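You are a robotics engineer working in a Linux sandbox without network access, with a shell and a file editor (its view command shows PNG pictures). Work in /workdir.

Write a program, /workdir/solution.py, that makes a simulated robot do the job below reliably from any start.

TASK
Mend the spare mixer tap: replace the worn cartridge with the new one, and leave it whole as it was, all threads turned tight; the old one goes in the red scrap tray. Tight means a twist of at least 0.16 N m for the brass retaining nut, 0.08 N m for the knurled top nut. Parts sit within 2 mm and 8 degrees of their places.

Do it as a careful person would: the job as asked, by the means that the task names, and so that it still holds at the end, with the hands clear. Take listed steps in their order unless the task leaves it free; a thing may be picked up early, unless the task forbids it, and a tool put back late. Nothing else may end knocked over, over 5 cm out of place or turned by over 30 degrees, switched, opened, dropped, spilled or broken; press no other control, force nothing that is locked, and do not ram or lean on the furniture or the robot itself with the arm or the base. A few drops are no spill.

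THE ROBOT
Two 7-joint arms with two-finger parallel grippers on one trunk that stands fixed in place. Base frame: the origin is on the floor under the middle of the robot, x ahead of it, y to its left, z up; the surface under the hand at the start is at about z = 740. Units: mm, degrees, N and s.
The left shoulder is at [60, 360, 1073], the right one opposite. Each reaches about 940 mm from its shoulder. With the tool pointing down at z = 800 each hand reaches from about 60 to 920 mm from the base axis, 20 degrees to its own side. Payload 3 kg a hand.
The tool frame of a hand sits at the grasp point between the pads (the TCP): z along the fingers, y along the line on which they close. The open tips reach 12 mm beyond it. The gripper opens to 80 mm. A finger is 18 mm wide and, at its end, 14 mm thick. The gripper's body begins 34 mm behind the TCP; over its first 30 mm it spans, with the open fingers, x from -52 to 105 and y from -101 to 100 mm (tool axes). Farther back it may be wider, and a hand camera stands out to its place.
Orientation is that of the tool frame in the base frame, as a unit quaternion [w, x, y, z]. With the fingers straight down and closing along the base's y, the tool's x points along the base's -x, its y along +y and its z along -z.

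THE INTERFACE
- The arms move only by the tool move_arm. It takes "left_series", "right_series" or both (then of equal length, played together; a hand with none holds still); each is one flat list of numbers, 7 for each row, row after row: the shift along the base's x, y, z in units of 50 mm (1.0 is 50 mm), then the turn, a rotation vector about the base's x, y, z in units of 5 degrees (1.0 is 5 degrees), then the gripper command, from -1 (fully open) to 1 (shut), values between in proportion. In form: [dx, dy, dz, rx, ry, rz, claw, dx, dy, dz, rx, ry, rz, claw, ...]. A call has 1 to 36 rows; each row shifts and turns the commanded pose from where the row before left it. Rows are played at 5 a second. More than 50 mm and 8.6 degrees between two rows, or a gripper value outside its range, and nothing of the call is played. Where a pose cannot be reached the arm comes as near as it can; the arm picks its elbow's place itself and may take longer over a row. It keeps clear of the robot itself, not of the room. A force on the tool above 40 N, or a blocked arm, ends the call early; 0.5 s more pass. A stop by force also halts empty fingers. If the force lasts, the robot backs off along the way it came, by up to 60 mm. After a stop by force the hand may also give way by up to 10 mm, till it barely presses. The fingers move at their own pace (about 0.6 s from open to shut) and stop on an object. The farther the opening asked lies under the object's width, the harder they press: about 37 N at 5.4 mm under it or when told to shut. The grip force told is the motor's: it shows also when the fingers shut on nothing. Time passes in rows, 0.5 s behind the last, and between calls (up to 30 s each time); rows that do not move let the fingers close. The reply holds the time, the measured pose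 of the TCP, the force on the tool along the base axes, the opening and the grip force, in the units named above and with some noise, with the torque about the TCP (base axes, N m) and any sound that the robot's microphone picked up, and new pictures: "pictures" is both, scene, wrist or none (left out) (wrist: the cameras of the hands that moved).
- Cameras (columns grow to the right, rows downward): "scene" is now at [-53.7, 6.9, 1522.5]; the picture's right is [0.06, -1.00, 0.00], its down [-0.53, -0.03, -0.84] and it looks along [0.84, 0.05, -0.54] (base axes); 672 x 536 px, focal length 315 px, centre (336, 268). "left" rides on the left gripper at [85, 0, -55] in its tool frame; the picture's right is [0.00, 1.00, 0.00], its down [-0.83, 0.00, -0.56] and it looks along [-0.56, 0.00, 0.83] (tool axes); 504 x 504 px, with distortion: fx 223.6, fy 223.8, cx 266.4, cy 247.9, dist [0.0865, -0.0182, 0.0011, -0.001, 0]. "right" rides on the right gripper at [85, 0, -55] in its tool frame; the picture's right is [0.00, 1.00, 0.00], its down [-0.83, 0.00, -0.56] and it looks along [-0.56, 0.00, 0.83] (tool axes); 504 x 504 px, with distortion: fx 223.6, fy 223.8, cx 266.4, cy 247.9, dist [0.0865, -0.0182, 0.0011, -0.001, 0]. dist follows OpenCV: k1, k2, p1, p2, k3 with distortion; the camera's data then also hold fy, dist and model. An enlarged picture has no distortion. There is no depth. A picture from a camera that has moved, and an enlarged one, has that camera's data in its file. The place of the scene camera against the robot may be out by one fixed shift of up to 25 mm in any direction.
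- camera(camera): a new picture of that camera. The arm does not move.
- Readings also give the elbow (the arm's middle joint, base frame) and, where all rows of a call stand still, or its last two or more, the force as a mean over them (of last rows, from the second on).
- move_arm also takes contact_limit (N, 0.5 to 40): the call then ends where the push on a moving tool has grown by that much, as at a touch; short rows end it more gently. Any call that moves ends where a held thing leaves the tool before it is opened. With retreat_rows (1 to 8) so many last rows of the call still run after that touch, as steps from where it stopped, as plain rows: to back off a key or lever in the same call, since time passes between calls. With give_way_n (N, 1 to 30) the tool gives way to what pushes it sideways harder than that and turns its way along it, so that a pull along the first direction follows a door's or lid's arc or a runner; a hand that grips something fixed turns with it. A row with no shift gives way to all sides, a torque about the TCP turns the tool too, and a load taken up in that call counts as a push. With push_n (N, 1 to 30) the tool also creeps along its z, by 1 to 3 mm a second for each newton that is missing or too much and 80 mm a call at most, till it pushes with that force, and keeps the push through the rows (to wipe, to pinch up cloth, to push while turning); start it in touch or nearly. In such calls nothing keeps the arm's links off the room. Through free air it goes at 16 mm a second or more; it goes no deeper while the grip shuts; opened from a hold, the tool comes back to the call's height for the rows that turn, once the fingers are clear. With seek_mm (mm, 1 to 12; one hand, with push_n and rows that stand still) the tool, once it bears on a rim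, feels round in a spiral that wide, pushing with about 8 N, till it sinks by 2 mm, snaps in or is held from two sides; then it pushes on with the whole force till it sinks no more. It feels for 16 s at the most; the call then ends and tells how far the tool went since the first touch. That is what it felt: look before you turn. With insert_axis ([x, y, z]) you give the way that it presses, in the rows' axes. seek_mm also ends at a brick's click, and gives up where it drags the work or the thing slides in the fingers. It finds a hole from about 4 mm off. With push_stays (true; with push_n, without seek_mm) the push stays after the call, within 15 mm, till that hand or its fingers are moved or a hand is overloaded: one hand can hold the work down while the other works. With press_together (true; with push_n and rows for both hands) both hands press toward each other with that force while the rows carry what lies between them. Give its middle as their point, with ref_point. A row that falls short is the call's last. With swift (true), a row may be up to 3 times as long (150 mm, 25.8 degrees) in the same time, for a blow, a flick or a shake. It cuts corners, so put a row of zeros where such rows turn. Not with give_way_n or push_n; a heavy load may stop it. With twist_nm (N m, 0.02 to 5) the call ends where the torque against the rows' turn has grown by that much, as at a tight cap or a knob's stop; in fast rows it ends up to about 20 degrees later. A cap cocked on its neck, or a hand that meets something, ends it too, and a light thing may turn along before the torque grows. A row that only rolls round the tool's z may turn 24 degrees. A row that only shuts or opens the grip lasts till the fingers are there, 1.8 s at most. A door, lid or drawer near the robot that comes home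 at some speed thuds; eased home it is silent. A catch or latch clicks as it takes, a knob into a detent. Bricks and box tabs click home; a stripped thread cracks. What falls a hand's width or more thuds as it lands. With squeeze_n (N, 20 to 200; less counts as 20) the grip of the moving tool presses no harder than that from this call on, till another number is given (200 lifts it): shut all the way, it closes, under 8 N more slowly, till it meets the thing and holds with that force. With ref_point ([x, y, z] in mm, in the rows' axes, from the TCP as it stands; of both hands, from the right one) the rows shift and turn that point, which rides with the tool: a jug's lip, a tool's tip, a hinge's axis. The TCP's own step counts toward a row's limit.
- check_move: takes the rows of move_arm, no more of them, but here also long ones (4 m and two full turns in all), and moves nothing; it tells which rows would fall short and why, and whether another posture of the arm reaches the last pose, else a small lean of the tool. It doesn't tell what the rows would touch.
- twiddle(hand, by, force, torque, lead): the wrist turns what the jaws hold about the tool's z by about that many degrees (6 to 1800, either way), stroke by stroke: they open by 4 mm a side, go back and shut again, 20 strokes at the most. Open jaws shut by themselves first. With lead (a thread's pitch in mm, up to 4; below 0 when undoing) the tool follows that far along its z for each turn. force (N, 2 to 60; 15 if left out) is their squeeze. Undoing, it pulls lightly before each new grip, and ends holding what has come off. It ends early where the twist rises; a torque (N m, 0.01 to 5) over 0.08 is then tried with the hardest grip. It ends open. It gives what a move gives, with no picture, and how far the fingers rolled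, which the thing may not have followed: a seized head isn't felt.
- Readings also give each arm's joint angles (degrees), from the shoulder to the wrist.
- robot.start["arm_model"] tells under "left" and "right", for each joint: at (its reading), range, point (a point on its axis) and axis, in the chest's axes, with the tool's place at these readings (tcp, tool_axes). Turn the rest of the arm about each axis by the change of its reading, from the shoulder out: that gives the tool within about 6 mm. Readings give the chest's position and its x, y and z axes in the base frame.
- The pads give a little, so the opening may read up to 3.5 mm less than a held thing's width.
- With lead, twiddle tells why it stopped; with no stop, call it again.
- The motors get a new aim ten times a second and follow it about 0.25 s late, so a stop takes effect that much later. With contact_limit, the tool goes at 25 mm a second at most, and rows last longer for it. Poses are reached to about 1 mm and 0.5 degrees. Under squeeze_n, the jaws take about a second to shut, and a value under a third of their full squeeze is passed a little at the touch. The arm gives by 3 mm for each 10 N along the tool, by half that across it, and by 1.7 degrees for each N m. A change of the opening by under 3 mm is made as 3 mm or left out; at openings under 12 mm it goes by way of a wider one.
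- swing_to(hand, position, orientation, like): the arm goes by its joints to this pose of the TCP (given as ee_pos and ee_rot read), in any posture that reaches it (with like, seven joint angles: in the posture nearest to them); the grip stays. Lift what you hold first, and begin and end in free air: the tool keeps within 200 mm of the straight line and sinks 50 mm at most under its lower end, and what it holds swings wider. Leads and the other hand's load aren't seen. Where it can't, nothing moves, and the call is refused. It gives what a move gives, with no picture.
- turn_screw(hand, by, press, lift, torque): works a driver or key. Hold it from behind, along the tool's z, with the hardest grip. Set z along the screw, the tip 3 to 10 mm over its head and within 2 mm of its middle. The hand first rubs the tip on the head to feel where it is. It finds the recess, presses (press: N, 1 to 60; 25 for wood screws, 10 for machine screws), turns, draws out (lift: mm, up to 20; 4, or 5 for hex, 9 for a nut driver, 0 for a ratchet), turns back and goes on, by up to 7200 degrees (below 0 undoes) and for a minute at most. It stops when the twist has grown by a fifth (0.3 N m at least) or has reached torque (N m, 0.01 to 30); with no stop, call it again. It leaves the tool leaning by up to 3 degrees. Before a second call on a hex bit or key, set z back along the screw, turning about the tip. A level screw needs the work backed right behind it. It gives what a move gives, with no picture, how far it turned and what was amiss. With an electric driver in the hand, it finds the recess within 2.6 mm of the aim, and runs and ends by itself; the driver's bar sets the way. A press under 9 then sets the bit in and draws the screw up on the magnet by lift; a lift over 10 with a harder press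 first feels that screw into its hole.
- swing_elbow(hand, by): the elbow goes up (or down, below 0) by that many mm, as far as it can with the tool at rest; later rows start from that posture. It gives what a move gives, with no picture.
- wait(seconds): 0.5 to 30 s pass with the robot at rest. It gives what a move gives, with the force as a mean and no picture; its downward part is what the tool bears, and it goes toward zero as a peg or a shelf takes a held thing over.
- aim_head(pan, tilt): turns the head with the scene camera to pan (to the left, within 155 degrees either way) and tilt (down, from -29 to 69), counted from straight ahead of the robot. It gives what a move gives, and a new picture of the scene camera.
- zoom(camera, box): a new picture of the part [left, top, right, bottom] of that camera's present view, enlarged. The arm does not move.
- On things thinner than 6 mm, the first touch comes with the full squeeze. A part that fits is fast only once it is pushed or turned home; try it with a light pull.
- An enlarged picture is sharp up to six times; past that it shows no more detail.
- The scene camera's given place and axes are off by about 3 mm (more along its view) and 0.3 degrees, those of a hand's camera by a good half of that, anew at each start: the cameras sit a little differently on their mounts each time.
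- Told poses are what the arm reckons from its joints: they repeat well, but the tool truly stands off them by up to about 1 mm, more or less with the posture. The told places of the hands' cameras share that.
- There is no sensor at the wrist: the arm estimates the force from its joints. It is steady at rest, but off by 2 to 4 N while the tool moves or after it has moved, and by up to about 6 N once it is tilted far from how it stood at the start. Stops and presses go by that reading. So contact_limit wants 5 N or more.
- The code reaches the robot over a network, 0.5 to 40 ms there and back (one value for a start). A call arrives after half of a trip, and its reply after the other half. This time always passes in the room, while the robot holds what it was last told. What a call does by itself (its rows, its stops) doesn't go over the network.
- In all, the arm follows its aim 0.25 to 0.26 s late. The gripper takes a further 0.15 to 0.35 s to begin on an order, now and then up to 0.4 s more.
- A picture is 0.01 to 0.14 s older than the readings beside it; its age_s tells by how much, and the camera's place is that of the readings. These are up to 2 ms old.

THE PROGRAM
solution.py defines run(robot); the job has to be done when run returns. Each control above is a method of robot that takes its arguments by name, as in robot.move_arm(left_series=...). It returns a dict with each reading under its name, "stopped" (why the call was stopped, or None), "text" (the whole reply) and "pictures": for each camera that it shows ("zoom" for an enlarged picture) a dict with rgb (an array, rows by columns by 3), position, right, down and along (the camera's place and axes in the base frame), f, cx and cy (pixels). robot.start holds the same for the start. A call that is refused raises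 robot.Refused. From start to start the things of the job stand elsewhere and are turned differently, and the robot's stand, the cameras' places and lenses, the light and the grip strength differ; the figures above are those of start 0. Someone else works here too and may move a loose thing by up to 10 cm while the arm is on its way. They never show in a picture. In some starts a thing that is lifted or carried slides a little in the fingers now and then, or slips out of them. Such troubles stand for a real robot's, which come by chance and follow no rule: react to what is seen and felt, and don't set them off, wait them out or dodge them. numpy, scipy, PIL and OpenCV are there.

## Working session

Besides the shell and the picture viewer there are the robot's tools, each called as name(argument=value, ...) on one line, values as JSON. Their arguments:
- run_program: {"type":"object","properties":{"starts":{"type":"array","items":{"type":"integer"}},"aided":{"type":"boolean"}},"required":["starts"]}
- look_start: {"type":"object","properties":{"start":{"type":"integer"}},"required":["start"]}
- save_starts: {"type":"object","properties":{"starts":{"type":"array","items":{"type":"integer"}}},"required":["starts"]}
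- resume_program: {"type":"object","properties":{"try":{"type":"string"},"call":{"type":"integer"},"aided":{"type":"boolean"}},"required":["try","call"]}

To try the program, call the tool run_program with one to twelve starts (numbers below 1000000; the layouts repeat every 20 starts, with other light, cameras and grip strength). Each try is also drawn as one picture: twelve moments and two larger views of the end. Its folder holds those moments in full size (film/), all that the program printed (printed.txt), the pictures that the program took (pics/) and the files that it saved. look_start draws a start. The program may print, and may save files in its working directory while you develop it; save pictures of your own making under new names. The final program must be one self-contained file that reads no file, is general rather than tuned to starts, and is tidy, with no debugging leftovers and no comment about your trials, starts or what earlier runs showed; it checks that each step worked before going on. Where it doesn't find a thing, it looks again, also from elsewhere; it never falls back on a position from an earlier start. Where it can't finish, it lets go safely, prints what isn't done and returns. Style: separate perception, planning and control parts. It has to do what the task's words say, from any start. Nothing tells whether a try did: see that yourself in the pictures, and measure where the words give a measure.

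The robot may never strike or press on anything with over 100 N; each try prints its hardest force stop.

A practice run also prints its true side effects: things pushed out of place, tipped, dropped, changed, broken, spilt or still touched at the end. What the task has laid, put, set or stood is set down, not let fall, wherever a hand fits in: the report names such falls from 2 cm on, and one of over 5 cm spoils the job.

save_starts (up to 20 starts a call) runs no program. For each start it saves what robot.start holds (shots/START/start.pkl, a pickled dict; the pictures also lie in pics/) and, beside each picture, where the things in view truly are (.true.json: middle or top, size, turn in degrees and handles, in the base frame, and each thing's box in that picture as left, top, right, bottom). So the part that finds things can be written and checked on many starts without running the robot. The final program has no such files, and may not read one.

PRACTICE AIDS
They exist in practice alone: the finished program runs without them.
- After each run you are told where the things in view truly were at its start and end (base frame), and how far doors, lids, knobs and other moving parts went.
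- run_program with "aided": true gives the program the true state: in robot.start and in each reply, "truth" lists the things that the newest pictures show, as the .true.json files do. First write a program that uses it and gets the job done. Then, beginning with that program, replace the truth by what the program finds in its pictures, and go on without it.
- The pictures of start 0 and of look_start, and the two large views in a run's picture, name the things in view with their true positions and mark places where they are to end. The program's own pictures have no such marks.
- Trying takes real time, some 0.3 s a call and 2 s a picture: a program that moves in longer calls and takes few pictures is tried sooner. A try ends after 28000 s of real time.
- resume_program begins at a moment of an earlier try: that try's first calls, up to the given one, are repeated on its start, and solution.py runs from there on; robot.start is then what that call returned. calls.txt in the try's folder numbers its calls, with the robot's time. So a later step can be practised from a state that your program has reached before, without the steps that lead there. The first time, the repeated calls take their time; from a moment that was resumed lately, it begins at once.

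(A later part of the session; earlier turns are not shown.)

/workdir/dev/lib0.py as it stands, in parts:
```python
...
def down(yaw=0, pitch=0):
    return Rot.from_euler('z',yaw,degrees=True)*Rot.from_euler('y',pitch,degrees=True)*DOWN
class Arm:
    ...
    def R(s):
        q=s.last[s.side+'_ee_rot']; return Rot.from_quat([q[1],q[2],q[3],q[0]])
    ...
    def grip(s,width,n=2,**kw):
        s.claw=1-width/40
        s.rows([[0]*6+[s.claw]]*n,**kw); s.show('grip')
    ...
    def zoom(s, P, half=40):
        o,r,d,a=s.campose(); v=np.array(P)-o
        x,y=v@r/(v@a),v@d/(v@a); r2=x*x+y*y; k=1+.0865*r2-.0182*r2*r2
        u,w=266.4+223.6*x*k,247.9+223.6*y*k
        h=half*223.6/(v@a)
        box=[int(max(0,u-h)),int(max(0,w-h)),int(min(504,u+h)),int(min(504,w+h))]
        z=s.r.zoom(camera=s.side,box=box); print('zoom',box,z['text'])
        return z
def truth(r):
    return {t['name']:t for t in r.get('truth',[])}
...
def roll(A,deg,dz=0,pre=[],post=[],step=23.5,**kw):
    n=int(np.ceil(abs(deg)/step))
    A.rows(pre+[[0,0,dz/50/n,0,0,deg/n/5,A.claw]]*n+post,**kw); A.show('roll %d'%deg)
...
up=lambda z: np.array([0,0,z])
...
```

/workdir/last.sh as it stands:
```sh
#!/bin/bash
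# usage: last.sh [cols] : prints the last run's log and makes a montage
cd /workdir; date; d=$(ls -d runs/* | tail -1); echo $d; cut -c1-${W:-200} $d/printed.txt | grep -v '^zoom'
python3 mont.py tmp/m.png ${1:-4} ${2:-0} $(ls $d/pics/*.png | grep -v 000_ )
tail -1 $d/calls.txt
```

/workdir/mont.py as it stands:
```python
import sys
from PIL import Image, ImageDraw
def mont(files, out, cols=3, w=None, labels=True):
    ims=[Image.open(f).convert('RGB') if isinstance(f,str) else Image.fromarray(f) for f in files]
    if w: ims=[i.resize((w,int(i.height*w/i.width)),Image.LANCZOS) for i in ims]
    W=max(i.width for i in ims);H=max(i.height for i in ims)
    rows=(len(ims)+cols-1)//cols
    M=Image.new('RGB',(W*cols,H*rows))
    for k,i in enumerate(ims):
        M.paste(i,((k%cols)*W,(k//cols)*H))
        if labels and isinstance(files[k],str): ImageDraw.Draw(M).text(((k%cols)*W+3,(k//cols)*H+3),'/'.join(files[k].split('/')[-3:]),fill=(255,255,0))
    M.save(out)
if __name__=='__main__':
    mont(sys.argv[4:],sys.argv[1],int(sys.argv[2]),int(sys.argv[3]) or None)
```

resume_program(try="011_start0", call=212, aided=true)

```text
start 0: the program ran to its end; ended at 519 s after 83 calls; force stops 1, the hardest at 40 N; side effects: bt knob is still touched; picture: runs/012_start0/film.png
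truly, at the start (base frame, mm): spare mixer tap middle [813.0, 119.0, 803.0], turned -93.0 degrees; new cartridge middle [839.0, 378.0, 785.0], turned -93.0 degrees; tap lever middle [792.0, 120.0, 897.0], turned -93.0 degrees; dome cover middle [824.0, 118.0, 877.0], turned -93.0 degrees; knurled top nut middle [824.0, 118.0, 907.0], turned -93.0 degrees; red scrap tray top [823.0, -185.0, 743.0], turned -68.0 degrees
truly, at the end (base frame, mm): spare mixer tap middle [814.0, 118.0, 803.0], turned -92.0 degrees; new cartridge middle [825.0, 118.0, 866.0], turned -91.0 degrees; tap lever middle [793.0, 120.0, 897.0], turned -93.0 degrees; brass retaining nut middle [825.0, 118.0, 870.0], turned -151.0 degrees; dome cover middle [825.0, 118.0, 877.0], turned -93.0 degrees; knurled top nut middle [825.0, 118.0, 907.0], turned 121.0 degrees; worn cartridge middle [621.0, 0.0, 780.0], turned -93.0 degrees; red scrap tray top [823.0, -185.0, 743.0], turned -68.0 degrees; leaflet middle [1048.0, 106.0, 872.0], turned -93.0 degrees; spares tray middle [839.0, 378.0, 748.0], turned -93.0 degrees; scrap tray middle [823.0, -185.0, 752.0], turned -68.0 degrees
.13, 0.38] w 22.6 g 17.2 []
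roll -300 t 501.4 p [824.6 118.4 917. ] e [139.87   0.37  -0.35] F [-1.5, 1.0, -1.6] T [0.01, -0.23, 0.15] w 22.6 g 16.2 []
zoom [176, 236, 356, 416] 2.84 times; it has an f, cx and cy of its own
    tap lever [793.0, 120.0, 896.0] [42.0, 106.0, 23.0] -93.0 3 [882.0, 910.0]
    knurled top nut [825.0, 118.0, 908.0] [23.0, 23.0, 14.0] 1.0 0 [901.0, 914.0]
grip t 503.3 p [824.6 118.4 917.7] e [139.87   0.37  -0.35] F [0.2, -1.3, 0.5] T [0.29, -0.04, 0.32] w 36.6 g 0.1 []
roll 300 t 506.6 p [825.2 118.1 918.3] e [80.02  0.22  0.26] F [0.9, 0.8, 0.3] T [-0.13, 0.04, 0.01] w 36.6 g 0.0 []
grip t 508.1 p [825.  118.2 918.2] e [79.86  0.29  0.35] F [1.1, 1.0, 0.4] T [-0.01, 0.11, 0.1] w 22.6 g 17.7 []
roll -300 t 512.9 p [824.7 118.1 917.7] e [-171.05   -0.25   -0.21] F [-0.3, -0.8, 0.1] T [0.12, -0.04, 0.25] w 22.6 g 17.4 ['stopped in row 14 (left hand): the torque grew by the amount asked; the commanded pose is now the measured one']
zoom [177, 236, 355, 414] 2.87 times; it has an f, cx and cy of its own
    tap lever [793.0, 120.0, 897.0] [42.0, 106.0, 23.0] -93.0 1 [884.0, 910.0]
    knurled top nut [825.0, 118.0, 907.0] [23.0, 23.0, 14.0] 124.0 0 [900.0, 914.0]
roll -3 t 513.6 p [824.7 118.1 917.7] e [-173.93   -0.25   -0.33] F [0.1, 1.0, -0.6] T [-0.21, -0.03, 0.37] w 22.6 g 17.9 []
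roll -3 t 514.3 p [824.7 118.1 917.8] e [-177.02   -0.23   -0.22] F [-0.4, 0.2, -1.1] T [-0.16, 0.0, 0.46] w 22.6 g 17.9 []
roll -3 t 515.0 p [824.6 118.1 917.8] e [180.    -0.23  -0.23] F [0.4, 0.0, 0.2] T [0.1, 0.19, 0.46] w 22.6 g 18.0 []
roll -3 t 515.8 p [824.7 118.1 917.8] e [177.02  -0.22  -0.23] F [0.3, 1.1, 0.0] T [-0.19, -0.15, 0.54] w 22.6 g 17.7 []
roll -3 t 516.5 p [824.7 118.1 917.8] e [173.93  -0.22  -0.24] F [-0.6, -0.1, -0.1] T [0.01, -0.15, 0.37] w 22.6 g 18.0 []
roll -3 t 517.2 p [824.8 118.1 917.8] e [171.17  -0.22  -0.13] F [-0.6, 0.0, -0.6] T [0.06, -0.32, 0.53] w 22.6 g 18.1 []
roll -3 t 517.9 p [824.8 118.1 917.8] e [167.95  -0.22  -0.14] F [0.7, 0.0, -0.4] T [0.1, 0.23, 0.33] w 22.6 g 17.9 []
roll -3 t 518.6 p [824.8 118.1 917.8] e [165.07  -0.21  -0.14] F [1.2, -0.1, 0.1] T [0.11, 0.16, 0.36] w 22.6 g 18.1 []
zoom [177, 236, 355, 414] 2.87 times; it has an f, cx and cy of its own
    spare mixer tap [814.0, 118.0, 803.0] [160.0, 192.0, 128.0] -92.0 0 [739.0, 867.0]
    tap lever [793.0, 120.0, 897.0] [42.0, 106.0, 23.0] -93.0 1 [884.0, 910.0]
    knurled top nut [825.0, 118.0, 907.0] [23.0, 23.0, 14.0] 121.0 0 [900.0, 914.0]
```

```bash
cd /workdir; W=230 ./last.sh 6 330 | sed -e 's/ F \[/ [/' -e 's/  */ /g' | cut -c1-190 | grep -v fine0 | head -75
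```

```text
Sun Jan 3 22:34:40 UTC 2027
runs/012_start0
grip t 399.1 p [824.9 118.1 883.6] e [-62.16 0.24 0.28] [-0.4, -0.7, -1.0] T [0.01, -0.21, 0.47] w 64.5 g 0.0 []
go t 400.1 p [824.7 118.5 933.6] e [-62.16 0.2 0.12] [1.1, 0.1, -0.4] T [-0.17, 0.08, -0.08] w 64.5 g 0.1 []
roll 60 t 401.2 p [824.6 119. 933.8] e [-1.6 0.23 -0.11] [0.4, 0.7, 0.3] T [-0.18, -0.23, 0.32] w 64.5 g 0.1 []
go t 404.0 p [599.3 481.1 934.1] e [-2.75 -0.22 -0.35] [0.2, -0.5, -0.7] T [-0.23, -0.14, 0.2] w 64.5 g 0.0 []
go t 405.3 p [600. 479.9 789.2] e [-3.21 0.12 -0.23] [0.9, -0.6, 0.2] T [-0.21, -0.06, 0.41] w 64.5 g 0.0 []
fine1 t 407.0 p [598.8 480.4 753.4] e [-3.21 0.58 -0.21] [0.3, 0.2, -0.2] T [-0.02, -0.24, 0.15] w 64.5 g 0.1 []
grip t 408.6 p [598.7 480.4 753.4] e [-3.21 0.58 -0.21] [0.2, 0.2, -0.1] T [-0.03, -0.25, 0.14] w 48.0 g 27.3 []
go t 410.1 p [598.2 481.3 933.7] e [-3.21 0.69 -0.21] [0.5, 1.5, -1.9] T [-0.3, 0.08, 0.21] w 48.0 g 27.3 []
fine1 t 413.6 p [824.3 117.8 933.5] e [-3.21 0.58 -0.21] [1.1, 0.7, 0.4] T [-0.07, 0.13, 0.12] w 48.0 g 27.5 []
go t 414.9 p [824.3 117.9 898.3] e [-3.21 0.58 -0.21] [0.7, -0.3, 0.3] T [-0.05, -0.18, 0.24] w 48.0 g 27.2 []
go t 417.8 p [824.3 117.9 882.5] e [-3.21 0.58 -0.21] [-0.2, 0.8, -0.3] T [-0.05, -0.18, 0.17] w 48.0 g 27.4 ["stopped in row 12 (left hand): the force on the tool changed by as much as was 
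 dome cover [825.0, 118.0, 878.0] [49.0, 49.0, 18.0] -93.0 0 [869.0, 887.0]
push t 419.9 p [824.8 118. 880.4] e [-3.09 0. -0.11] [-18.6, 6.5, 27.7] T [0.21, -0.08, 0.38] w 48.0 g 26.6 ['heard: snap']
 dome cover [825.0, 118.0, 877.0] [49.0, 49.0, 18.0] -93.0 0 [868.0, 886.0]
grip t 421.7 p [824.7 118.1 880.4] e [-3.09 0.12 -0.11] [0.6, -0.6, -0.1] T [0.1, -0.1, 0.3] w 64.2 g 0.1 []
go t 422.8 p [825.1 118.1 912. ] e [-3.09 0.58 -0.21] [1.3, 0.7, -1.6] T [-0.29, 0.19, 0.16] w 64.2 g 0.0 []
go t 423.5 p [823.8 118. 933.5] e [-3.09 0.58 -0.21] [0.7, -0.2, 0.5] T [-0.16, -0.18, 0.36] w 64.2 g 0.1 []
 dome cover [825.0, 118.0, 877.0] [49.0, 49.0, 18.0] -93.0 0 [868.0, 886.0]
go t 426.7 p [600.9 379.6 933.9] e [-3.78 -0.23 -0.12] [0.5, 0.1, 0.4] T [-0.18, -0.02, 0.28] w 64.2 g 0.1 []
go t 428.8 p [600.1 379.6 789.7] e [-3.78 -0.23 -0.12] [0.7, 0.0, 0.4] T [-0.07, -0.15, 0.25] w 64.2 g 0.0 []
fine1 t 430.4 p [600.9 380.2 753.4] e [-3.78 -0.22 -0.24] [0.7, 0.2, 0.1] T [-0.2, -0.04, 0.18] w 64.2 g 0.0 []
grip t 432.2 p [600.8 380.2 753.3] e [-4.24 -0.22 -0.24] [1.0, -0.2, 0.9] T [-0.15, 0.03, 0.25] w 41.5 g 37.3 []
go t 433.7 p [600.2 379.5 933.6] e [-4.24 -0.11 -0.23] [0.8, 0.3, -1.4] T [-0.19, 0.03, 0.26] w 41.5 g 36.9 []
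fine1 t 436.9 p [824.5 119. 933.9] e [-2.75 -0.11 -0. ] [0.8, -0.4, -0.9] T [-0.05, -0.06, 0.26] w 41.5 g 36.5 []
 tap lever [792.0, 120.0, 932.0] [42.0, 106.0, 23.0] -93.0 0 [920.0, 943.0]
go t 441.7 p [825.5 118.2 899.8] e [-2.75 -0.11 -0. ] [0.5, -0.2, -0.3] T [-0.07, -0.18, 0.54] w 41.5 g 37.3 ["stopped in row 21 (left hand): the force on the tool changed by as much as was 
 tap lever [793.0, 120.0, 898.0] [42.0, 106.0, 23.0] -93.0 0 [886.0, 909.0]
push t 443.4 p [825.6 117.9 899.8] e [-2.87 -0.57 -0.24] [-1.6, -0.5, 15.1] T [0.09, 0.08, 0.47] w 41.5 g 37.2 []
 tap lever [793.0, 119.0, 897.0] [42.0, 106.0, 23.0] -93.0 0 [885.0, 909.0]
grip t 444.9 p [825.5 117.9 899.7] e [-2.87 -0.57 -0.24] [-0.2, 0.1, 0.3] T [0.02, 0.04, 0.45] w 64.5 g 0.0 []
go t 446.0 p [825.2 118.7 930.3] e [-2.41 -0.11 -0.35] [1.2, -0.9, 0.5] T [0.14, 0.1, 0.15] w 64.5 g 0.0 []
go t 446.7 p [824.1 118.3 933.4] e [-2.41 0. -0.23] [-0.3, -0.1, -1.2] T [-0.12, -0.06, 0.22] w 64.5 g 0.1 []
 tap lever [793.0, 119.0, 896.0] [42.0, 106.0, 23.0] -92.0 5 [880.0, 912.0]
go t 448.4 p [679.7 260.7 933.6] e [-0.11 -0.46 0.34] [0.5, -0.5, 0.0] T [0.21, -0.04, 0.34] w 64.5 g 0.0 []
go t 449.8 p [680.1 260.4 789.3] e [-0.23 -0.23 0.46] [0.5, 0.2, 0.3] T [-0.27, 0.03, 0.15] w 64.5 g 0.1 []
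fine1 t 451.4 p [679.8 260.6 754.1] e [-0.23 -0.23 0.46] [0.2, 0.5, 0.1] T [-0.11, -0.08, 0.35] w 64.5 g 0.1 []
grip t 454.1 p [679.8 260.7 754.1] e [-0.23 -0.23 0.46] [0.2, 0.5, 0.1] T [-0.11, -0.09, 0.35] w 22.6 g 18.3 []
go t 455.4 p [679.5 260.8 934.3] e [-0.11 -0. 0.34] [-0.3, 0.2, -1.7] T [-0.18, -0.18, 0.26] w 22.6 g 18.1 []
fine1 t 458.2 p [824.7 118.4 934. ] e [-0.23 -0. 0.46] [0.5, 0.7, -1.1] T [-0.17, -0.31, 0.22] w 22.6 g 18.2 []
roll 80 t 459.6 p [825. 118.4 934.3] e [79.2 0.32 0.03] [1.0, 0.3, -0.3] T [-0.04, -0.11, 0.53] w 22.6 g 17.8 []
fine1 t 461.1 p [824.4 118. 929.1] e [79.7 0.25 -0.06] [1.5, 1.0, 0.0] T [-0.09, 0.26, 0.32] w 22.6 g 18.2 []
go t 463.2 p [824.6 117.6 918.3] e [79.7 0.25 -0.06] [0.1, 0.2, 0.3] T [-0.11, -0.15, 0.53] w 22.6 g 18.1 ["stopped in row 8 (left hand): the force on the tool changed by as much as was aske
 tap lever [793.0, 119.0, 896.0] [42.0, 106.0, 23.0] -92.0 5 [880.0, 912.0]
 knurled top nut [825.0, 118.0, 910.0] [23.0, 23.0, 14.0] 123.0 0 [903.0, 917.0]
go t 463.9 p [824.6 117.7 918.3] e [79.7 0.25 -0.06] [-0.2, -1.4, 2.5] T [-0.11, -0.11, 0.54] w 22.6 g 18.2 []
roll -300 t 467.4 p [825.1 117.8 917.6] e [139.5 -0.03 -0.25] [5.5, -3.7, 0.9] T [-0.03, -0.24, 0.24] w 22.6 g 17.9 []
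 tap lever [793.0, 119.0, 896.0] [42.0, 106.0, 23.0] -92.0 5 [880.0, 912.0]
 knurled top nut [825.0, 118.0, 910.0] [23.0, 23.0, 14.0] -178.0 0 [903.0, 916.0]
grip t 469.4 p [825.1 117.8 917.5] e [139.29 0.01 -0.36] [-0.4, -0.6, 0.0] T [-0.05, -0.26, 0.38] w 36.6 g 0.0 []
go t 470.1 p [824. 118.3 918.6] e [139.76 0.01 -0.36] [0.3, 0.4, 0.1] T [-0.05, -0.26, 0.18] w 36.6 g 0.0 []
roll 300 t 473.3 p [824.8 118.3 918.7] e [80.34 0.06 0.25] [0.2, -0.3, 0.1] T [-0.12, -0.17, 0.13] w 36.6 g 0.1 []
grip t 474.8 p [824.6 118.2 917.9] e [79.77 0.22 0.26] [0.7, -0.1, 0.4] T [-0.09, -0.01, 0.13] w 22.6 g 16.9 []
roll -300 t 480.7 p [824.7 118.2 917.2] e [140.02 0.26 -0.39] [-0.6, -0.1, 0.1] T [-0.18, -0.08, 0.14] w 22.6 g 17.0 []
 tap lever [793.0, 119.0, 896.0] [42.0, 106.0, 23.0] -92.0 5 [879.0, 912.0]
 knurled top nut [825.0, 118.0, 909.0] [23.0, 23.0, 14.0] -118.0 0 [902.0, 916.0]
grip t 482.4 p [824.9 118.1 917.9] e [140.02 0.26 -0.39] [0.3, 0.1, -0.7] T [-0.16, -0.01, 0.24] w 36.6 g 0.1 []
roll 300 t 485.5 p [824.2 118. 917.3] e [80.51 0.15 0.17] [1.5, -0.5, 0.5] T [0.25, -0.19, 0.2] w 36.6 g 0.0 []
grip t 487.2 p [824.5 117.9 917.5] e [79.86 0.15 0.18] [2.0, -0.3, 0.8] T [0.04, -0.12, 0.17] w 22.6 g 16.7 []
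roll -300 t 490.9 p [824.5 118. 917. ] e [139.87 0.19 -0.18] [-0.9, -0.1, -0.7] T [0.17, 0.21, 0.13] w 22.6 g 18.8 []
 tap lever [793.0, 119.0, 896.0] [42.0, 106.0, 23.0] -93.0 4 [881.0, 911.0]
 knurled top nut [825.0, 118.0, 908.0] [23.0, 23.0, 14.0] -59.0 0 [901.0, 915.0]
grip t 492.1 p [824.9 118.1 918.2] e [139.87 0.19 -0.18] [0.7, -0.7, -0.3] T [-0.04, 0.0, 0.38] w 35.6 g 0.1 []
roll 300 t 495.4 p [824.6 118.6 917.4] e [80.1 0.56 0.13] [-0.1, -0.5, 0.5] T [0.0, -0.05, 0.38] w 35.6 g 0.1 []
grip t 497.1 p [824.9 118.4 917.6] e [80.1 0.56 0.13] [0.9, -0.4, 0.2] T [-0.01, -0.13, 0.38] w 22.6 g 17.2 []
roll -300 t 501.4 p [824.6 118.4 917. ] e [139.87 0.37 -0.35] [-1.5, 1.0, -1.6] T [0.01, -0.23, 0.15] w 22.6 g 16.2 []
 tap lever [793.0, 120.0, 896.0] [42.0, 106.0, 23.0] -93.0 3 [882.0, 910.0]
 knurled top nut [825.0, 118.0, 908.0] [23.0, 23.0, 14.0] 1.0 0 [901.0, 914.0]
grip t 503.3 p [824.6 118.4 917.7] e [139.87 0.37 -0.35] [0.2, -1.3, 0.5] T [0.29, -0.04, 0.32] w 36.6 g 0.1 []
roll 300 t 506.6 p [825.2 118.1 918.3] e [80.02 0.22 0.26] [0.9, 0.8, 0.3] T [-0.13, 0.04, 0.01] w 36.6 g 0.0 []
grip t 508.1 p [825. 118.2 918.2] e [79.86 0.29 0.35] [1.1, 1.0, 0.4] T [-0.01, 0.11, 0.1] w 22.6 g 17.7 []
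roll -300 t 512.9 p [824.7 118.1 917.7] e [-171.05 -0.25 -0.21] [-0.3, -0.8, 0.1] T [0.12, -0.04, 0.25] w 22.6 g 17.4 ['stopped in row 14 (left hand): the torque grew by the amount asked; th
 tap lever [793.0, 120.0, 897.0] [42.0, 106.0, 23.0] -93.0 1 [884.0, 910.0]
 knurled top nut [825.0, 118.0, 907.0] [23.0, 23.0, 14.0] 124.0 0 [900.0, 914.0]
```

```bash
cd /workdir; cat > dev/t1.py <<'EOF'
def run(robot):
    T=truth(robot.start); L=Arm(robot,'left'); R=Arm(robot,'right')
    z0=T['spare mixer tap']['foot_top_z'][0]; yaw=T['spare mixer tap']['yaw']+90
    A=np.array(T['knurled top nut']['centre'][:2]+[z0]); C=np.array(T['new cartridge']['centre'][:2]+[z0])
    def go(*a,**k):
        L.go(*a,**k); print('   ERR',k.get('hold',0),k.get('step',45),L.p-L.cp)
    R.go([620,-250,1050],down(15,-10)); robot.camera(camera='right'); R.go([450,-380,1000],down(0))
    go([680,270,1050],down(0,-10)); robot.camera(camera='left')
    go(A+[-290,130,130],down(0),hold=1)
    robot.camera(camera='left')
    tool=lambda v: L.p+L.R.apply(v)
    L.zoom(tool([0,0,0]),62); L.zoom(tool([0,45,0]),22); L.zoom(tool([0,-45,0]),22)
    L.grip(40,1); L.zoom(tool([0,0,0]),40)
    L.grip(0,1); L.zoom(tool([0,0,0]),25)
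    go(A+[-200,60,230],width=80)
    go(A+[-20,0,230],down(yaw),hold=2); robot.camera(camera='left'); L.zoom(A+up(160),40); L.zoom(A+[-20,0,16],130)
    go(A+[0,0,200],step=10); L.zoom(A+up(165),32)
    roll(L,-90); L.zoom(A+up(165),32)
    roll(L,-90); L.zoom(A+up(165),32)
    roll(L,180); print('   ERR roll',L.p-L.cp)
    go(C+[-30,0,200],hold=2); go(C+[-20,0,120],hold=1); L.zoom(C+up(45),50)
    go(C+[0,0,100],step=10);L.zoom(C+up(50),40)
    roll(L,-90); L.zoom(C+up(50),40)
    roll(L,90);
EOF
cat dev/lib0.py dev/t1.py > solution.py
```

```text
(no output)
```

run_program(starts=[0,1,4,5,8,9], aided=true)

```text
start 0: the program ran to its end; ended at 27 s after 34 calls; force stops 0; side effects: none; picture: runs/013_start0/film.png
truly, at the start (base frame, mm): spare mixer tap middle [813.0, 119.0, 803.0], turned -93.0 degrees; new cartridge middle [839.0, 378.0, 785.0], turned -93.0 degrees; tap lever middle [792.0, 120.0, 897.0], turned -93.0 degrees; dome cover middle [824.0, 118.0, 877.0], turned -93.0 degrees; knurled top nut middle [824.0, 118.0, 907.0], turned -93.0 degrees; red scrap tray top [823.0, -185.0, 743.0], turned -68.0 degrees
truly, at the end (base frame, mm): spare mixer tap middle [813.0, 119.0, 803.0], turned -93.0 degrees; new cartridge middle [839.0, 378.0, 785.0], turned -93.0 degrees; tap lever middle [792.0, 120.0, 897.0], turned -93.0 degrees; dome cover middle [824.0, 118.0, 877.0], turned -93.0 degrees; knurled top nut middle [824.0, 118.0, 907.0], turned -93.0 degrees; red scrap tray top [823.0, -185.0, 743.0], turned -68.0 degrees; spares tray middle [839.0, 378.0, 748.0], turned -93.0 degrees; leaflet middle [1048.0, 106.0, 872.0], turned -93.0 degrees
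 its own
zoom [102, 292, 207, 398] 4.94 times; it has an f, cx and cy of its own
grip t 8.8 p [534.4 248.  868.9] e [ 0.11 -0.23 -0.23] F [-0.4, 1.2, -1.2] T [-0.39, -0.13, 0.24] w 40.0 g 0.0 []
zoom [170, 247, 362, 439] 2.66 times; it has an f, cx and cy of its own
grip t 10.0 p [534.4 248.  868.9] e [-0.   -0.23 -0.23] F [-0.4, 1.2, -1.2] T [-0.39, -0.14, 0.24] w 0.0 g 29.0 []
zoom [206, 283, 326, 403] 4.23 times; it has an f, cx and cy of its own
go t 11.3 p [623.9 177.2 968. ] e [0.11 0.34 0.23] F [-0.4, -0.9, -0.7] T [-0.14, -0.19, 0.06] w 80.0 g 0.1 []
   ERR 0 45 [-0.1 -0.8 -1. ]
go t 13.3 p [804.2 118.  968.5] e [-2.86  0.   -0.  ] F [0.2, -0.9, -1.6] T [-0.09, -0.04, 0.19] w 80.0 g 0.1 []
   ERR 2 45 [ 0.2  0.  -0.5]
zoom [212, 215, 323, 326] 4.57 times; it has an f, cx and cy of its own
zoom [158, 72, 374, 288] 2.38 times; it has an f, cx and cy of its own
go t 14.7 p [824.1 118.  939.3] e [-2.86  0.   -0.  ] F [-0.8, 0.3, 0.5] T [-0.04, -0.03, 0.3] w 80.0 g 0.1 []
   ERR 0 10 [0.1 0.  0.3]
zoom [207, 225, 324, 341] 4.33 times; it has an f, cx and cy of its own
roll -90 t 16.0 p [824.9 117.6 939.8] e [-93.49  -0.16  -0.  ] F [0.4, -0.7, -0.7] T [-0.11, -0.03, 0.56] w 80.0 g 0.1 []
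zoom [206, 224, 322, 340] 4.37 times; it has an f, cx and cy of its own
roll -90 t 17.4 p [824.3 118.  939. ] e [176.68  -0.11  -0.12] F [-0.3, 0.6, -1.5] T [-0.02, -0.18, 0.16] w 80.0 g 0.0 []
zoom [207, 226, 324, 342] 4.33 times; it has an f, cx and cy of its own
roll 180 t 19.5 p [824.3 117.5 939.4] e [-2.64 -0.11 -0.12] F [0.4, 0.6, 0.5] T [-0.07, 0.01, 0.29] w 80.0 g 0.1 []
   ERR roll [ 0.3 -0.5  0.4]
go t 21.7 p [809.6 377.6 939.1] e [-2.98 -0.11 -0.12] F [-0.6, -0.1, 0.3] T [0.06, -0.29, 0.23] w 80.0 g 0.1 []
   ERR 2 45 [ 0.6 -0.4  0.1]
go t 22.8 p [819.6 377.5 858.8] e [-2.98  0.   -0.11] F [-0.4, -0.1, -1.0] T [-0.07, -0.02, 0.07] w 80.0 g 0.0 []
   ERR 1 45 [ 0.6 -0.5 -0.2]
zoom [201, 198, 335, 333] 3.77 times; it has an f, cx and cy of its own
go t 23.9 p [839.3 377.5 839.7] e [-2.98 -0.11 -0.12] F [0.6, -0.7, -0.9] T [-0.25, -0.14, 0.34] w 80.0 g 0.1 []
   ERR 0 10 [ 0.3 -0.5  0.7]
zoom [201, 199, 333, 331] 3.85 times; it has an f, cx and cy of its own
roll -90 t 25.4 p [838.9 377.4 838.7] e [-93.08   0.07   0.25] F [-0.1, 0.1, -0.8] T [0.0, -0.19, 0.21] w 80.0 g 0.0 []
zoom [199, 199, 333, 333] 3.79 times; it has an f, cx and cy of its own
roll 90 t 27.5 p [839.4 377.4 839.1] e [-2.98 -0.01  0.23] F [0.5, 0.5, -0.6] T [-0.11, -0.04, 0.34] w 80.0 g 0.2 []

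start 1: the program ran to its end; ended at 26 s after 34 calls; force stops 0; side effects: none; picture: runs/013_start1/film.png
truly, at the start (base frame, mm): spare mixer tap middle [723.0, 177.0, 799.0], turned -83.0 degrees; new cartridge middle [703.0, 431.0, 781.0], turned -87.0 degrees; tap lever middle [702.0, 174.0, 892.0], turned -83.0 degrees; dome cover middle [734.0, 178.0, 872.0], turned -83.0 degrees; knurled top nut middle [734.0, 178.0, 902.0], turned -83.0 degrees; red scrap tray top [751.0, -114.0, 739.0], turned -81.0 degrees; scrap tray middle [751.0, -114.0, 747.0], turned -81.0 degrees; spares tray middle [703.0, 431.0, 744.0], turned -87.0 degrees
truly, at the end (base frame, mm): spare mixer tap middle [723.0, 177.0, 799.0], turned -83.0 degrees; new cartridge middle [703.0, 431.0, 781.0], turned -87.0 degrees; tap lever middle [702.0, 174.0, 892.0], turned -83.0 degrees; dome cover middle [734.0, 178.0, 872.0], turned -83.0 degrees; knurled top nut middle [734.0, 178.0, 902.0], turned -83.0 degrees; red scrap tray top [751.0, -114.0, 739.0], turned -81.0 degrees; spares tray middle [703.0, 431.0, 744.0], turned -87.0 degrees; leaflet middle [956.0, 204.0, 868.0], turned -83.0 degrees
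oom [102, 292, 207, 398] 4.94 times; it has an f, cx and cy of its own
grip t 8.0 p [444.3 307.9 864.8] e [-0.11 -0.11  0.11] F [-1.6, -0.5, -0.2] T [-0.06, -0.19, 0.0] w 40.0 g 0.1 []
zoom [170, 247, 362, 439] 2.66 times; it has an f, cx and cy of its own
grip t 9.2 p [444.3 307.9 864.8] e [-0.11 -0.11  0.11] F [-1.6, -0.6, -0.2] T [-0.06, -0.19, 0.01] w 0.0 g 25.7 []
zoom [206, 283, 326, 403] 4.23 times; it has an f, cx and cy of its own
go t 10.5 p [533.9 237.8 965.5] e [ 0.   -0.11  0.23] F [-1.8, -0.4, 0.7] T [0.04, -0.17, -0.05] w 79.9 g 0.1 []
   ERR 0 45 [-0.1 -0.2  0.5]
go t 12.5 p [714.2 178.3 964.5] e [ 6.88 -0.11  0.01] F [-1.2, 0.3, -0.6] T [-0.02, -0.11, -0.15] w 79.9 g 0.0 []
   ERR 2 45 [ 0.2  0.3 -0.5]
zoom [207, 215, 318, 325] 4.57 times; it has an f, cx and cy of its own
zoom [158, 72, 374, 287] 2.38 times; it has an f, cx and cy of its own
go t 13.9 p [733.9 178.5 934.9] e [ 6.88 -0.23  0.01] F [-2.2, -1.9, 2.2] T [0.19, -0.19, -0.07] w 79.9 g 0.0 []
   ERR 0 10 [-0.1  0.5 -0.1]
zoom [206, 225, 324, 342] 4.30 times; it has an f, cx and cy of its own
roll -90 t 15.3 p [734.1 178.5 934.9] e [-83.51  -0.07   0.25] F [-0.2, -1.2, -0.5] T [0.09, 0.01, 0.02] w 79.9 g 0.1 []
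zoom [207, 226, 324, 343] 4.33 times; it has an f, cx and cy of its own
roll -90 t 16.7 p [733.7 178.  935.1] e [-173.69   -0.13   -0.22] F [-2.2, 0.0, 0.0] T [-0.14, -0.25, -0.05] w 79.9 g 0.1 []
zoom [207, 224, 324, 342] 4.33 times; it has an f, cx and cy of its own
roll 180 t 18.9 p [734.3 178.  935. ] e [ 7.45 -0.01 -0.11] F [0.0, -1.0, -0.5] T [0.1, 0.06, -0.03] w 79.9 g 0.0 []
   ERR roll [0.3 0.  0. ]
go t 21.0 p [672.9 430.9 935.2] e [ 6.88 -0.01 -0.11] F [-1.5, 0.2, -0.1] T [-0.04, -0.18, -0.07] w 79.9 g 0.0 []
   ERR 2 45 [-0.1 -0.1  0.2]
go t 22.1 p [683.1 431.1 854.9] e [ 6.88 -0.01 -0.11] F [-1.2, 0.1, -0.6] T [0.0, -0.2, -0.04] w 79.9 g 0.1 []
   ERR 1 45 [ 0.1  0.1 -0.1]
zoom [196, 198, 330, 333] 3.77 times; it has an f, cx and cy of its own
go t 23.3 p [702.9 430.7 835.2] e [ 6.88 -0.01 -0.11] F [-1.3, -1.4, 1.0] T [0.05, -0.05, -0.01] w 79.9 g 0.1 []
   ERR 0 10 [-0.1 -0.3  0.2]
zoom [200, 200, 333, 332] 3.82 times; it has an f, cx and cy of its own
roll -90 t 24.7 p [702.8 430.3 835.3] e [-83.35   0.01   0.16] F [-1.1, -0.4, -0.8] T [0.04, -0.17, 0.07] w 79.9 g 0.1 []
zoom [200, 199, 333, 332] 3.82 times; it has an f, cx and cy of its own
roll 90 t 26.1 p [703.4 430.9 835.4] e [ 7.34 -0.24 -0.1 ] F [-0.9, -0.2, -0.1] T [0.05, -0.09, 0.01] w 79.9 g 0.1 []

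start 4: the program crashed; ended at 0 s after 1 calls; force stops 0; side effects: none; picture: runs/013_start4/film.png
truly, at the start (base frame, mm): spare mixer tap middle [812.0, 121.0, 794.0], turned -95.0 degrees; new cartridge middle [844.0, 381.0, 776.0], turned -92.0 degrees; tap lever middle [791.0, 123.0, 887.0], turned -95.0 degrees; dome cover middle [823.0, 120.0, 867.0], turned -95.0 degrees; knurled top nut middle [823.0, 120.0, 898.0], turned -95.0 degrees; red scrap tray top [811.0, -179.0, 734.0], turned -113.0 degrees; scrap tray middle [811.0, -179.0, 742.0], turned -113.0 degrees
truly, at the end (base frame, mm): spare mixer tap middle [812.0, 121.0, 794.0], turned -95.0 degrees; new cartridge middle [844.0, 381.0, 776.0], turned -92.0 degrees; tap lever middle [791.0, 123.0, 887.0], turned -95.0 degrees; dome cover middle [823.0, 120.0, 867.0], turned -95.0 degrees; knurled top nut middle [823.0, 120.0, 898.0], turned -95.0 degrees; red scrap tray top [811.0, -179.0, 734.0], turned -113.0 degrees; scrap tray middle [811.0, -179.0, 742.0], turned -113.0 degrees
Traceback (most recent call last):
  File "solution.py", line 85, in run
    R.go([620,-250,1050],down(15,-10)); robot.camera(camera='right'); R.go([450,-380,1000],down(0))
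    ~~~~^^^^^^^^^^^^^^^^^^^^^^^^^^^^^^
  File "solution.py", line 43, in go
    s.rows(rows[i:i+36],**kw)
    ~~~~~~^^^^^^^^^^^^^^^^^^^
  File "solution.py", line 27, in rows
    s.last=s.r.move_arm(**{s.side+'_series':[float(x) for r in rows for x in r]},**kw)
           ~~~~~~~~~~~~^^^^^^^^^^^^^^^^^^^^^^^^^^^^^^^^^^^^^^^^^^^^^^^^^^^^^^^^^^^^^^^
Refused: -1.0025 is not a number from -1 to 1

start 5: the program ran to its end; ended at 28 s after 34 calls; force stops 0; side effects: none; picture: runs/013_start5/film.png
truly, at the start (base frame, mm): spare mixer tap middle [804.0, 114.0, 812.0], turned -92.0 degrees; new cartridge middle [819.0, 380.0, 794.0], turned -89.0 degrees; tap lever middle [783.0, 115.0, 905.0], turned -92.0 degrees; dome cover middle [815.0, 114.0, 885.0], turned -92.0 degrees; knurled top nut middle [815.0, 114.0, 916.0], turned -92.0 degrees; red scrap tray top [829.0, -186.0, 752.0], turned -83.0 degrees
truly, at the end (base frame, mm): spare mixer tap middle [804.0, 114.0, 812.0], turned -92.0 degrees; new cartridge middle [819.0, 380.0, 794.0], turned -89.0 degrees; tap lever middle [783.0, 115.0, 905.0], turned -92.0 degrees; dome cover middle [815.0, 114.0, 885.0], turned -92.0 degrees; knurled top nut middle [815.0, 114.0, 916.0], turned -92.0 degrees; red scrap tray top [829.0, -186.0, 752.0], turned -83.0 degrees; spares tray middle [819.0, 380.0, 757.0], turned -89.0 degrees; leaflet middle [1052.0, 113.0, 881.0], turned -91.0 degrees
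has an f, cx and cy of its own
zoom [102, 292, 207, 398] 4.94 times; it has an f, cx and cy of its own
grip t 9.6 p [525.6 243.9 878.6] e [0.23 0.   0.23] F [0.6, 0.0, -0.1] T [-0.07, 0.11, -0.01] w 39.9 g 0.0 []
zoom [170, 247, 362, 439] 2.66 times; it has an f, cx and cy of its own
grip t 10.8 p [525.6 243.9 878.6] e [0.23 0.   0.23] F [0.7, 0.1, -0.1] T [-0.07, 0.11, -0.02] w 0.0 g 32.3 []
zoom [206, 283, 326, 403] 4.23 times; it has an f, cx and cy of its own
go t 12.2 p [615.4 174.1 978. ] e [-0.23  0.23  0.34] F [1.8, -1.1, -1.4] T [0.13, 0.33, 0.04] w 79.9 g 0.1 []
   ERR 0 45 [0.4 0.1 0. ]
go t 14.2 p [795.7 114.1 977.8] e [-1.95 -0.12  0.11] F [1.9, -1.3, -1.4] T [0.12, 0.33, -0.07] w 79.9 g 0.1 []
   ERR 2 45 [ 0.7  0.1 -0.2]
zoom [211, 214, 322, 325] 4.57 times; it has an f, cx and cy of its own
zoom [158, 71, 373, 287] 2.39 times; it has an f, cx and cy of its own
go t 15.6 p [814.6 113.9 947.9] e [-1.95 -0.    0.11] F [1.7, -1.0, -0.8] T [-0.09, 0.4, -0.13] w 79.9 g 0.1 []
   ERR 0 10 [-0.4 -0.1 -0.1]
zoom [208, 226, 324, 343] 4.37 times; it has an f, cx and cy of its own
roll -90 t 17.0 p [815.4 114.2 948.2] e [-92.43  -0.08   0.08] F [2.2, -1.4, -0.6] T [0.11, 0.35, 0.03] w 79.9 g 0.0 []
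zoom [207, 225, 323, 342] 4.37 times; it has an f, cx and cy of its own
roll -90 t 18.4 p [815.3 114.  948.4] e [177.59  -0.23   0.11] F [2.3, -1.4, -0.8] T [0.2, 0.29, -0.19] w 79.9 g 0.1 []
zoom [208, 225, 324, 342] 4.37 times; it has an f, cx and cy of its own
roll 180 t 20.6 p [815.8 114.4 948.7] e [-1.26 -0.11 -0.12] F [2.1, -1.6, 0.3] T [0.07, 0.22, -0.06] w 79.9 g 0.1 []
   ERR roll [0.8 0.4 0.7]
go t 22.7 p [789.5 380.  947.9] e [-1.83 -0.11 -0.12] F [1.8, -2.5, -0.9] T [0.09, 0.42, 0.01] w 79.9 g 0.1 []
   ERR 2 45 [ 0.5  0.  -0.1]
go t 23.9 p [799.7 379.5 868.1] e [-1.83 -0.11 -0.12] F [1.2, -0.7, -0.8] T [-0.09, 0.23, -0.08] w 79.9 g 0.2 []
   ERR 1 45 [ 0.7 -0.5  0.1]
zoom [200, 198, 335, 332] 3.76 times; it has an f, cx and cy of its own
go t 25.1 p [819.6 379.9 847.8] e [-1.83 -0.11 -0.12] F [1.6, -2.4, 0.2] T [0.18, 0.3, -0.04] w 79.9 g 0.1 []
   ERR 0 10 [ 0.6 -0.1 -0.2]
zoom [199, 199, 333, 332] 3.79 times; it has an f, cx and cy of its own
roll -90 t 26.5 p [819.5 380.6 848. ] e [-92.43   0.09  -0.24] F [2.1, -2.2, 0.7] T [0.17, 0.27, 0.02] w 79.9 g 0.0 []
zoom [199, 200, 332, 333] 3.82 times; it has an f, cx and cy of its own
roll 90 t 28.1 p [819.8 380.2 847.6] e [-1.72 -0.23 -0.23] F [1.9, -1.4, 0.8] T [0.14, 0.24, 0.04] w 79.9 g 0.0 []

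start 8: the program ran to its end; ended at 26 s after 34 calls; force stops 0; side effects: none; picture: runs/013_start8/film.png
truly, at the start (base frame, mm): spare mixer tap middle [687.0, 71.0, 809.0], turned -92.0 degrees; new cartridge middle [711.0, 342.0, 791.0], turned -88.0 degrees; tap lever middle [666.0, 72.0, 902.0], turned -92.0 degrees; dome cover middle [698.0, 71.0, 882.0], turned -92.0 degrees; knurled top nut middle [698.0, 71.0, 913.0], turned -92.0 degrees; red scrap tray top [703.0, -237.0, 749.0], turned -105.0 degrees; spares tray middle [711.0, 342.0, 754.0], turned -88.0 degrees; scrap tray middle [703.0, -237.0, 758.0], turned -105.0 degrees
truly, at the end (base frame, mm): spare mixer tap middle [687.0, 71.0, 809.0], turned -92.0 degrees; new cartridge middle [711.0, 342.0, 791.0], turned -88.0 degrees; tap lever middle [666.0, 72.0, 902.0], turned -92.0 degrees; dome cover middle [698.0, 71.0, 882.0], turned -92.0 degrees; knurled top nut middle [698.0, 71.0, 913.0], turned -92.0 degrees; red scrap tray top [703.0, -237.0, 749.0], turned -105.0 degrees; spares tray middle [711.0, 342.0, 754.0], turned -88.0 degrees; leaflet middle [931.0, 82.0, 878.0], turned -93.0 degrees; scrap tray middle [703.0, -237.0, 758.0], turned -105.0 degrees
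d cy of its own
zoom [102, 292, 207, 398] 4.94 times; it has an f, cx and cy of its own
grip t 8.0 p [408.1 201.8 874.5] e [ 0.   -0.11  0.23] F [-0.3, -0.5, -0.3] T [0.06, 0.02, -0.01] w 40.0 g 0.0 []
zoom [170, 247, 362, 439] 2.66 times; it has an f, cx and cy of its own
grip t 9.2 p [408.1 201.8 874.5] e [ 0.   -0.11  0.23] F [-0.3, -0.4, -0.3] T [0.06, 0.02, -0.01] w 0.0 g 27.0 []
zoom [206, 283, 326, 403] 4.23 times; it has an f, cx and cy of its own
go t 10.5 p [498.5 131.2 975.2] e [0.11 0.11 0.23] F [-1.5, 0.1, -1.1] T [-0.21, 0.01, 0.03] w 79.9 g 0.2 []
   ERR 0 45 [0.5 0.2 0.2]
go t 12.5 p [677.9  71.2 974.4] e [-1.83  0.11  0.  ] F [0.1, 0.2, 0.9] T [-0.22, -0.07, 0.01] w 79.9 g 0.1 []
   ERR 2 45 [-0.1  0.2 -0.6]
zoom [211, 216, 322, 326] 4.57 times; it has an f, cx and cy of its own
zoom [158, 73, 373, 288] 2.39 times; it has an f, cx and cy of its own
go t 13.9 p [698.7  71.2 944.5] e [-1.83  0.11  0.  ] F [-1.2, -0.3, 1.6] T [-0.18, -0.14, 0.14] w 79.9 g 0.0 []
   ERR 0 10 [ 0.7  0.2 -0.5]
zoom [207, 224, 324, 342] 4.33 times; it has an f, cx and cy of its own
roll -90 t 15.3 p [698.4  71.  944.7] e [-92.43  -0.17   0.32] F [-1.0, -0.9, 0.8] T [-0.18, -0.09, 0.01] w 79.9 g 0.0 []
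zoom [206, 226, 324, 343] 4.30 times; it has an f, cx and cy of its own
roll -90 t 16.8 p [698.2  71.4 944.6] e [177.94  -0.23  -0.  ] F [-0.8, -1.0, 0.9] T [0.0, 0.03, 0.13] w 79.9 g 0.0 []
zoom [208, 226, 325, 343] 4.33 times; it has an f, cx and cy of its own
roll 180 t 18.9 p [697.7  71.  944.7] e [-1.72  0.11  0.23] F [-0.8, -1.0, 0.8] T [0.03, -0.04, 0.03] w 79.9 g 0.1 []
   ERR roll [-0.3  0.  -0.3]
go t 21.3 p [681.  342.  944.7] e [-2.06  0.   -0.  ] F [-0.9, -0.1, 0.2] T [-0.04, -0.02, 0.08] w 79.9 g 0.2 []
   ERR 2 45 [ 0.  -0.  -0.3]
go t 22.4 p [691.6 342.3 864.4] e [-2.06  0.   -0.  ] F [-0.7, 0.4, 1.3] T [-0.28, -0.01, 0.07] w 79.9 g 0.2 []
   ERR 1 45 [ 0.6  0.3 -0.6]
zoom [199, 198, 334, 333] 3.76 times; it has an f, cx and cy of its own
go t 23.6 p [711.1 342.3 844. ] e [-2.06  0.11  0.  ] F [-1.5, -0.4, 1.0] T [-0.16, 0.0, 0.07] w 79.9 g 0.1 []
   ERR 0 10 [ 0.1  0.3 -1. ]
zoom [199, 200, 332, 334] 3.80 times; it has an f, cx and cy of its own
roll -90 t 24.9 p [711.4 342.  844.8] e [-92.43  -0.08   0.08] F [0.2, -0.1, 0.2] T [-0.19, 0.12, -0.06] w 79.9 g 0.0 []
zoom [199, 200, 332, 333] 3.82 times; it has an f, cx and cy of its own
roll 90 t 26.3 p [711.  342.9 844.3] e [-1.6  -0.11 -0.12] F [-0.4, -0.4, 0.0] T [-0.01, 0.05, 0.0] w 79.9 g 0.0 []

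start 9: the program crashed; ended at 0 s after 1 calls; force stops 0; side effects: none; picture: runs/013_start9/film.png
truly, at the start (base frame, mm): spare mixer tap middle [691.0, 305.0, 799.0], turned -85.0 degrees; new cartridge middle [682.0, 577.0, 781.0], turned -76.0 degrees; tap lever middle [670.0, 303.0, 892.0], turned -85.0 degrees; dome cover middle [703.0, 305.0, 872.0], turned -85.0 degrees; knurled top nut middle [703.0, 305.0, 902.0], turned -85.0 degrees; red scrap tray top [749.0, 7.0, 739.0], turned -92.0 degrees; spares tray middle [682.0, 577.0, 744.0], turned -76.0 degrees
truly, at the end (base frame, mm): spare mixer tap middle [691.0, 305.0, 799.0], turned -85.0 degrees; new cartridge middle [682.0, 577.0, 781.0], turned -76.0 degrees; tap lever middle [670.0, 303.0, 892.0], turned -85.0 degrees; dome cover middle [703.0, 305.0, 872.0], turned -85.0 degrees; knurled top nut middle [703.0, 305.0, 902.0], turned -85.0 degrees; red scrap tray top [749.0, 7.0, 739.0], turned -92.0 degrees; spares tray middle [682.0, 577.0, 744.0], turned -76.0 degrees
Traceback (most recent call last):
  File "solution.py", line 85, in run
    R.go([620,-250,1050],down(15,-10)); robot.camera(camera='right'); R.go([450,-380,1000],down(0))
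    ~~~~^^^^^^^^^^^^^^^^^^^^^^^^^^^^^^
  File "solution.py", line 43, in go
    s.rows(rows[i:i+36],**kw)
    ~~~~~~^^^^^^^^^^^^^^^^^^^
  File "solution.py", line 27, in rows
    s.last=s.r.move_arm(**{s.side+'_series':[float(x) for r in rows for x in r]},**kw)
           ~~~~~~~~~~~~^^^^^^^^^^^^^^^^^^^^^^^^^^^^^^^^^^^^^^^^^^^^^^^^^^^^^^^^^^^^^^^
Refused: -1.0025 is not a number from -1 to 1
```

```bash
cd /workdir; ls runs; grep -h ERR runs/01[3-8]*/printed.txt | sort -s -k2,3 | sed 's/  */ /g' | tr '\n' ';'
```

```text
002_start0
003_start0
004_start0
005_start0
006_start0
007_start0
008_start0
009_start0
010_start0
011_start0
012_start0
013_start0
013_start1
013_start4
013_start5
013_start8
013_start9
 ERR 0 10 [0.1 0. 0.3]; ERR 0 10 [ 0.3 -0.5 0.7]; ERR 0 10 [-0.1 0.5 -0.1]; ERR 0 10 [-0.1 -0.3 0.2]; ERR 0 10 [-0.4 -0.1 -0.1]; ERR 0 10 [ 0.6 -0.1 -0.2]; ERR 0 10 [ 0.7 0.2 -0.5]; ERR 0 10 [ 0.1 0.3 -1. ]; ERR 0 45 [-0.1 1.1 0.2]; ERR 0 45 [-0.1 -0.8 -1. ]; ERR 0 45 [0.3 0.6 0.1]; ERR 0 45 [-0.1 -0.2 0.5]; ERR 0 45 [-1. 0. 1.6]; ERR 0 45 [0.4 0.1 0. ]; ERR 0 45 [0.7 0.4 0.1]; ERR 0 45 [0.5 0.2 0.2]; ERR 1 45 [0.4 0. 0. ]; ERR 1 45 [ 0.6 -0.5 -0.2]; ERR 1 45 [ 0.1 0. -0.2]; ERR 1 45 [ 0.1 0.1 -0.1]; ERR 1 45 [0.5 0.4 0.2]; ERR 1 45 [ 0.7 -0.5 0.1]; ERR 1 45 [-0.1 0.8 -0.6]; ERR 1 45 [ 0.6 0.3 -0.6]; ERR 2 45 [ 0.2 0. -0.5]; ERR 2 45 [ 0.6 -0.4 0.1]; ERR 2 45 [ 0.2 0.3 -0.5]; ERR 2 45 [-0.1 -0.1 0.2]; ERR 2 45 [ 0.7 0.1 -0.2]; ERR 2 45 [ 0.5 0. -0.1]; ERR 2 45 [-0.1 0.2 -0.6]; ERR 2 45 [ 0. -0. -0.3]; ERR roll [ 0.3 -0.5 0.4]; ERR roll [-0.3 0. -0.3]; ERR roll [0.3 0. 0. ]; ERR roll [0.8 0.4 0.7];
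```

```bash
cd /workdir; python3 mont.py tmp/m.png 6 330 $(ls runs/013_start5/pics/*.png | grep -v 000_); ls runs/013_start5/pics/*.png | tr '\n' ' ' | sed 's/runs.013_start5.pics.//g'; cat runs/013_start5/pics/00[5-9]*.json; ls runs/013_start5/pics | grep true | head -3
```

```text
000_left.png 000_right.png 000_scene.png 002_right.png 006_left.png 008_left.png 009_zoom.png 010_zoom.png 011_zoom.png 013_zoom.png 016_zoom.png 019_left.png 020_zoom.png 021_zoom.png 023_zoom.png 026_zoom.png 028_zoom.png 033_zoom.png 035_zoom.png 037_zoom.png {"position": [585.7, 270.5, 1090.2], "right": [0.0008, 1.0, 0.0001], "down": [0.7164, -0.0007, 0.6977], "along": [0.6977, -0.0004, -0.7164], "f": 223.6, "cx": 266.4, "cy": 247.9, "fy": 223.8, "dist": [0.0865, -0.0182, 0.0011, -0.001, 0], "model": "radial", "age_s": 0.02}{"position": [440.4, 243.8, 932.7], "right": [-0.0028, 1.0, 0.003], "down": [0.8271, 0.0005, 0.5621], "along": [0.5621, 0.0041, -0.8271], "f": 223.6, "cx": 266.4, "cy": 247.9, "fy": 223.8, "dist": [0.0865, -0.0182, 0.0011, -0.001, 0], "model": "radial", "age_s": 0.046}{"position": [440.5, 243.6, 932.8], "right": [-0.0027, 1.0, 0.003], "down": [0.827, 0.0005, 0.5622], "along": [0.5622, 0.004, -0.827], "f": 391.6, "cx": 252.1, "cy": 99.0, "age_s": 0.029}
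```

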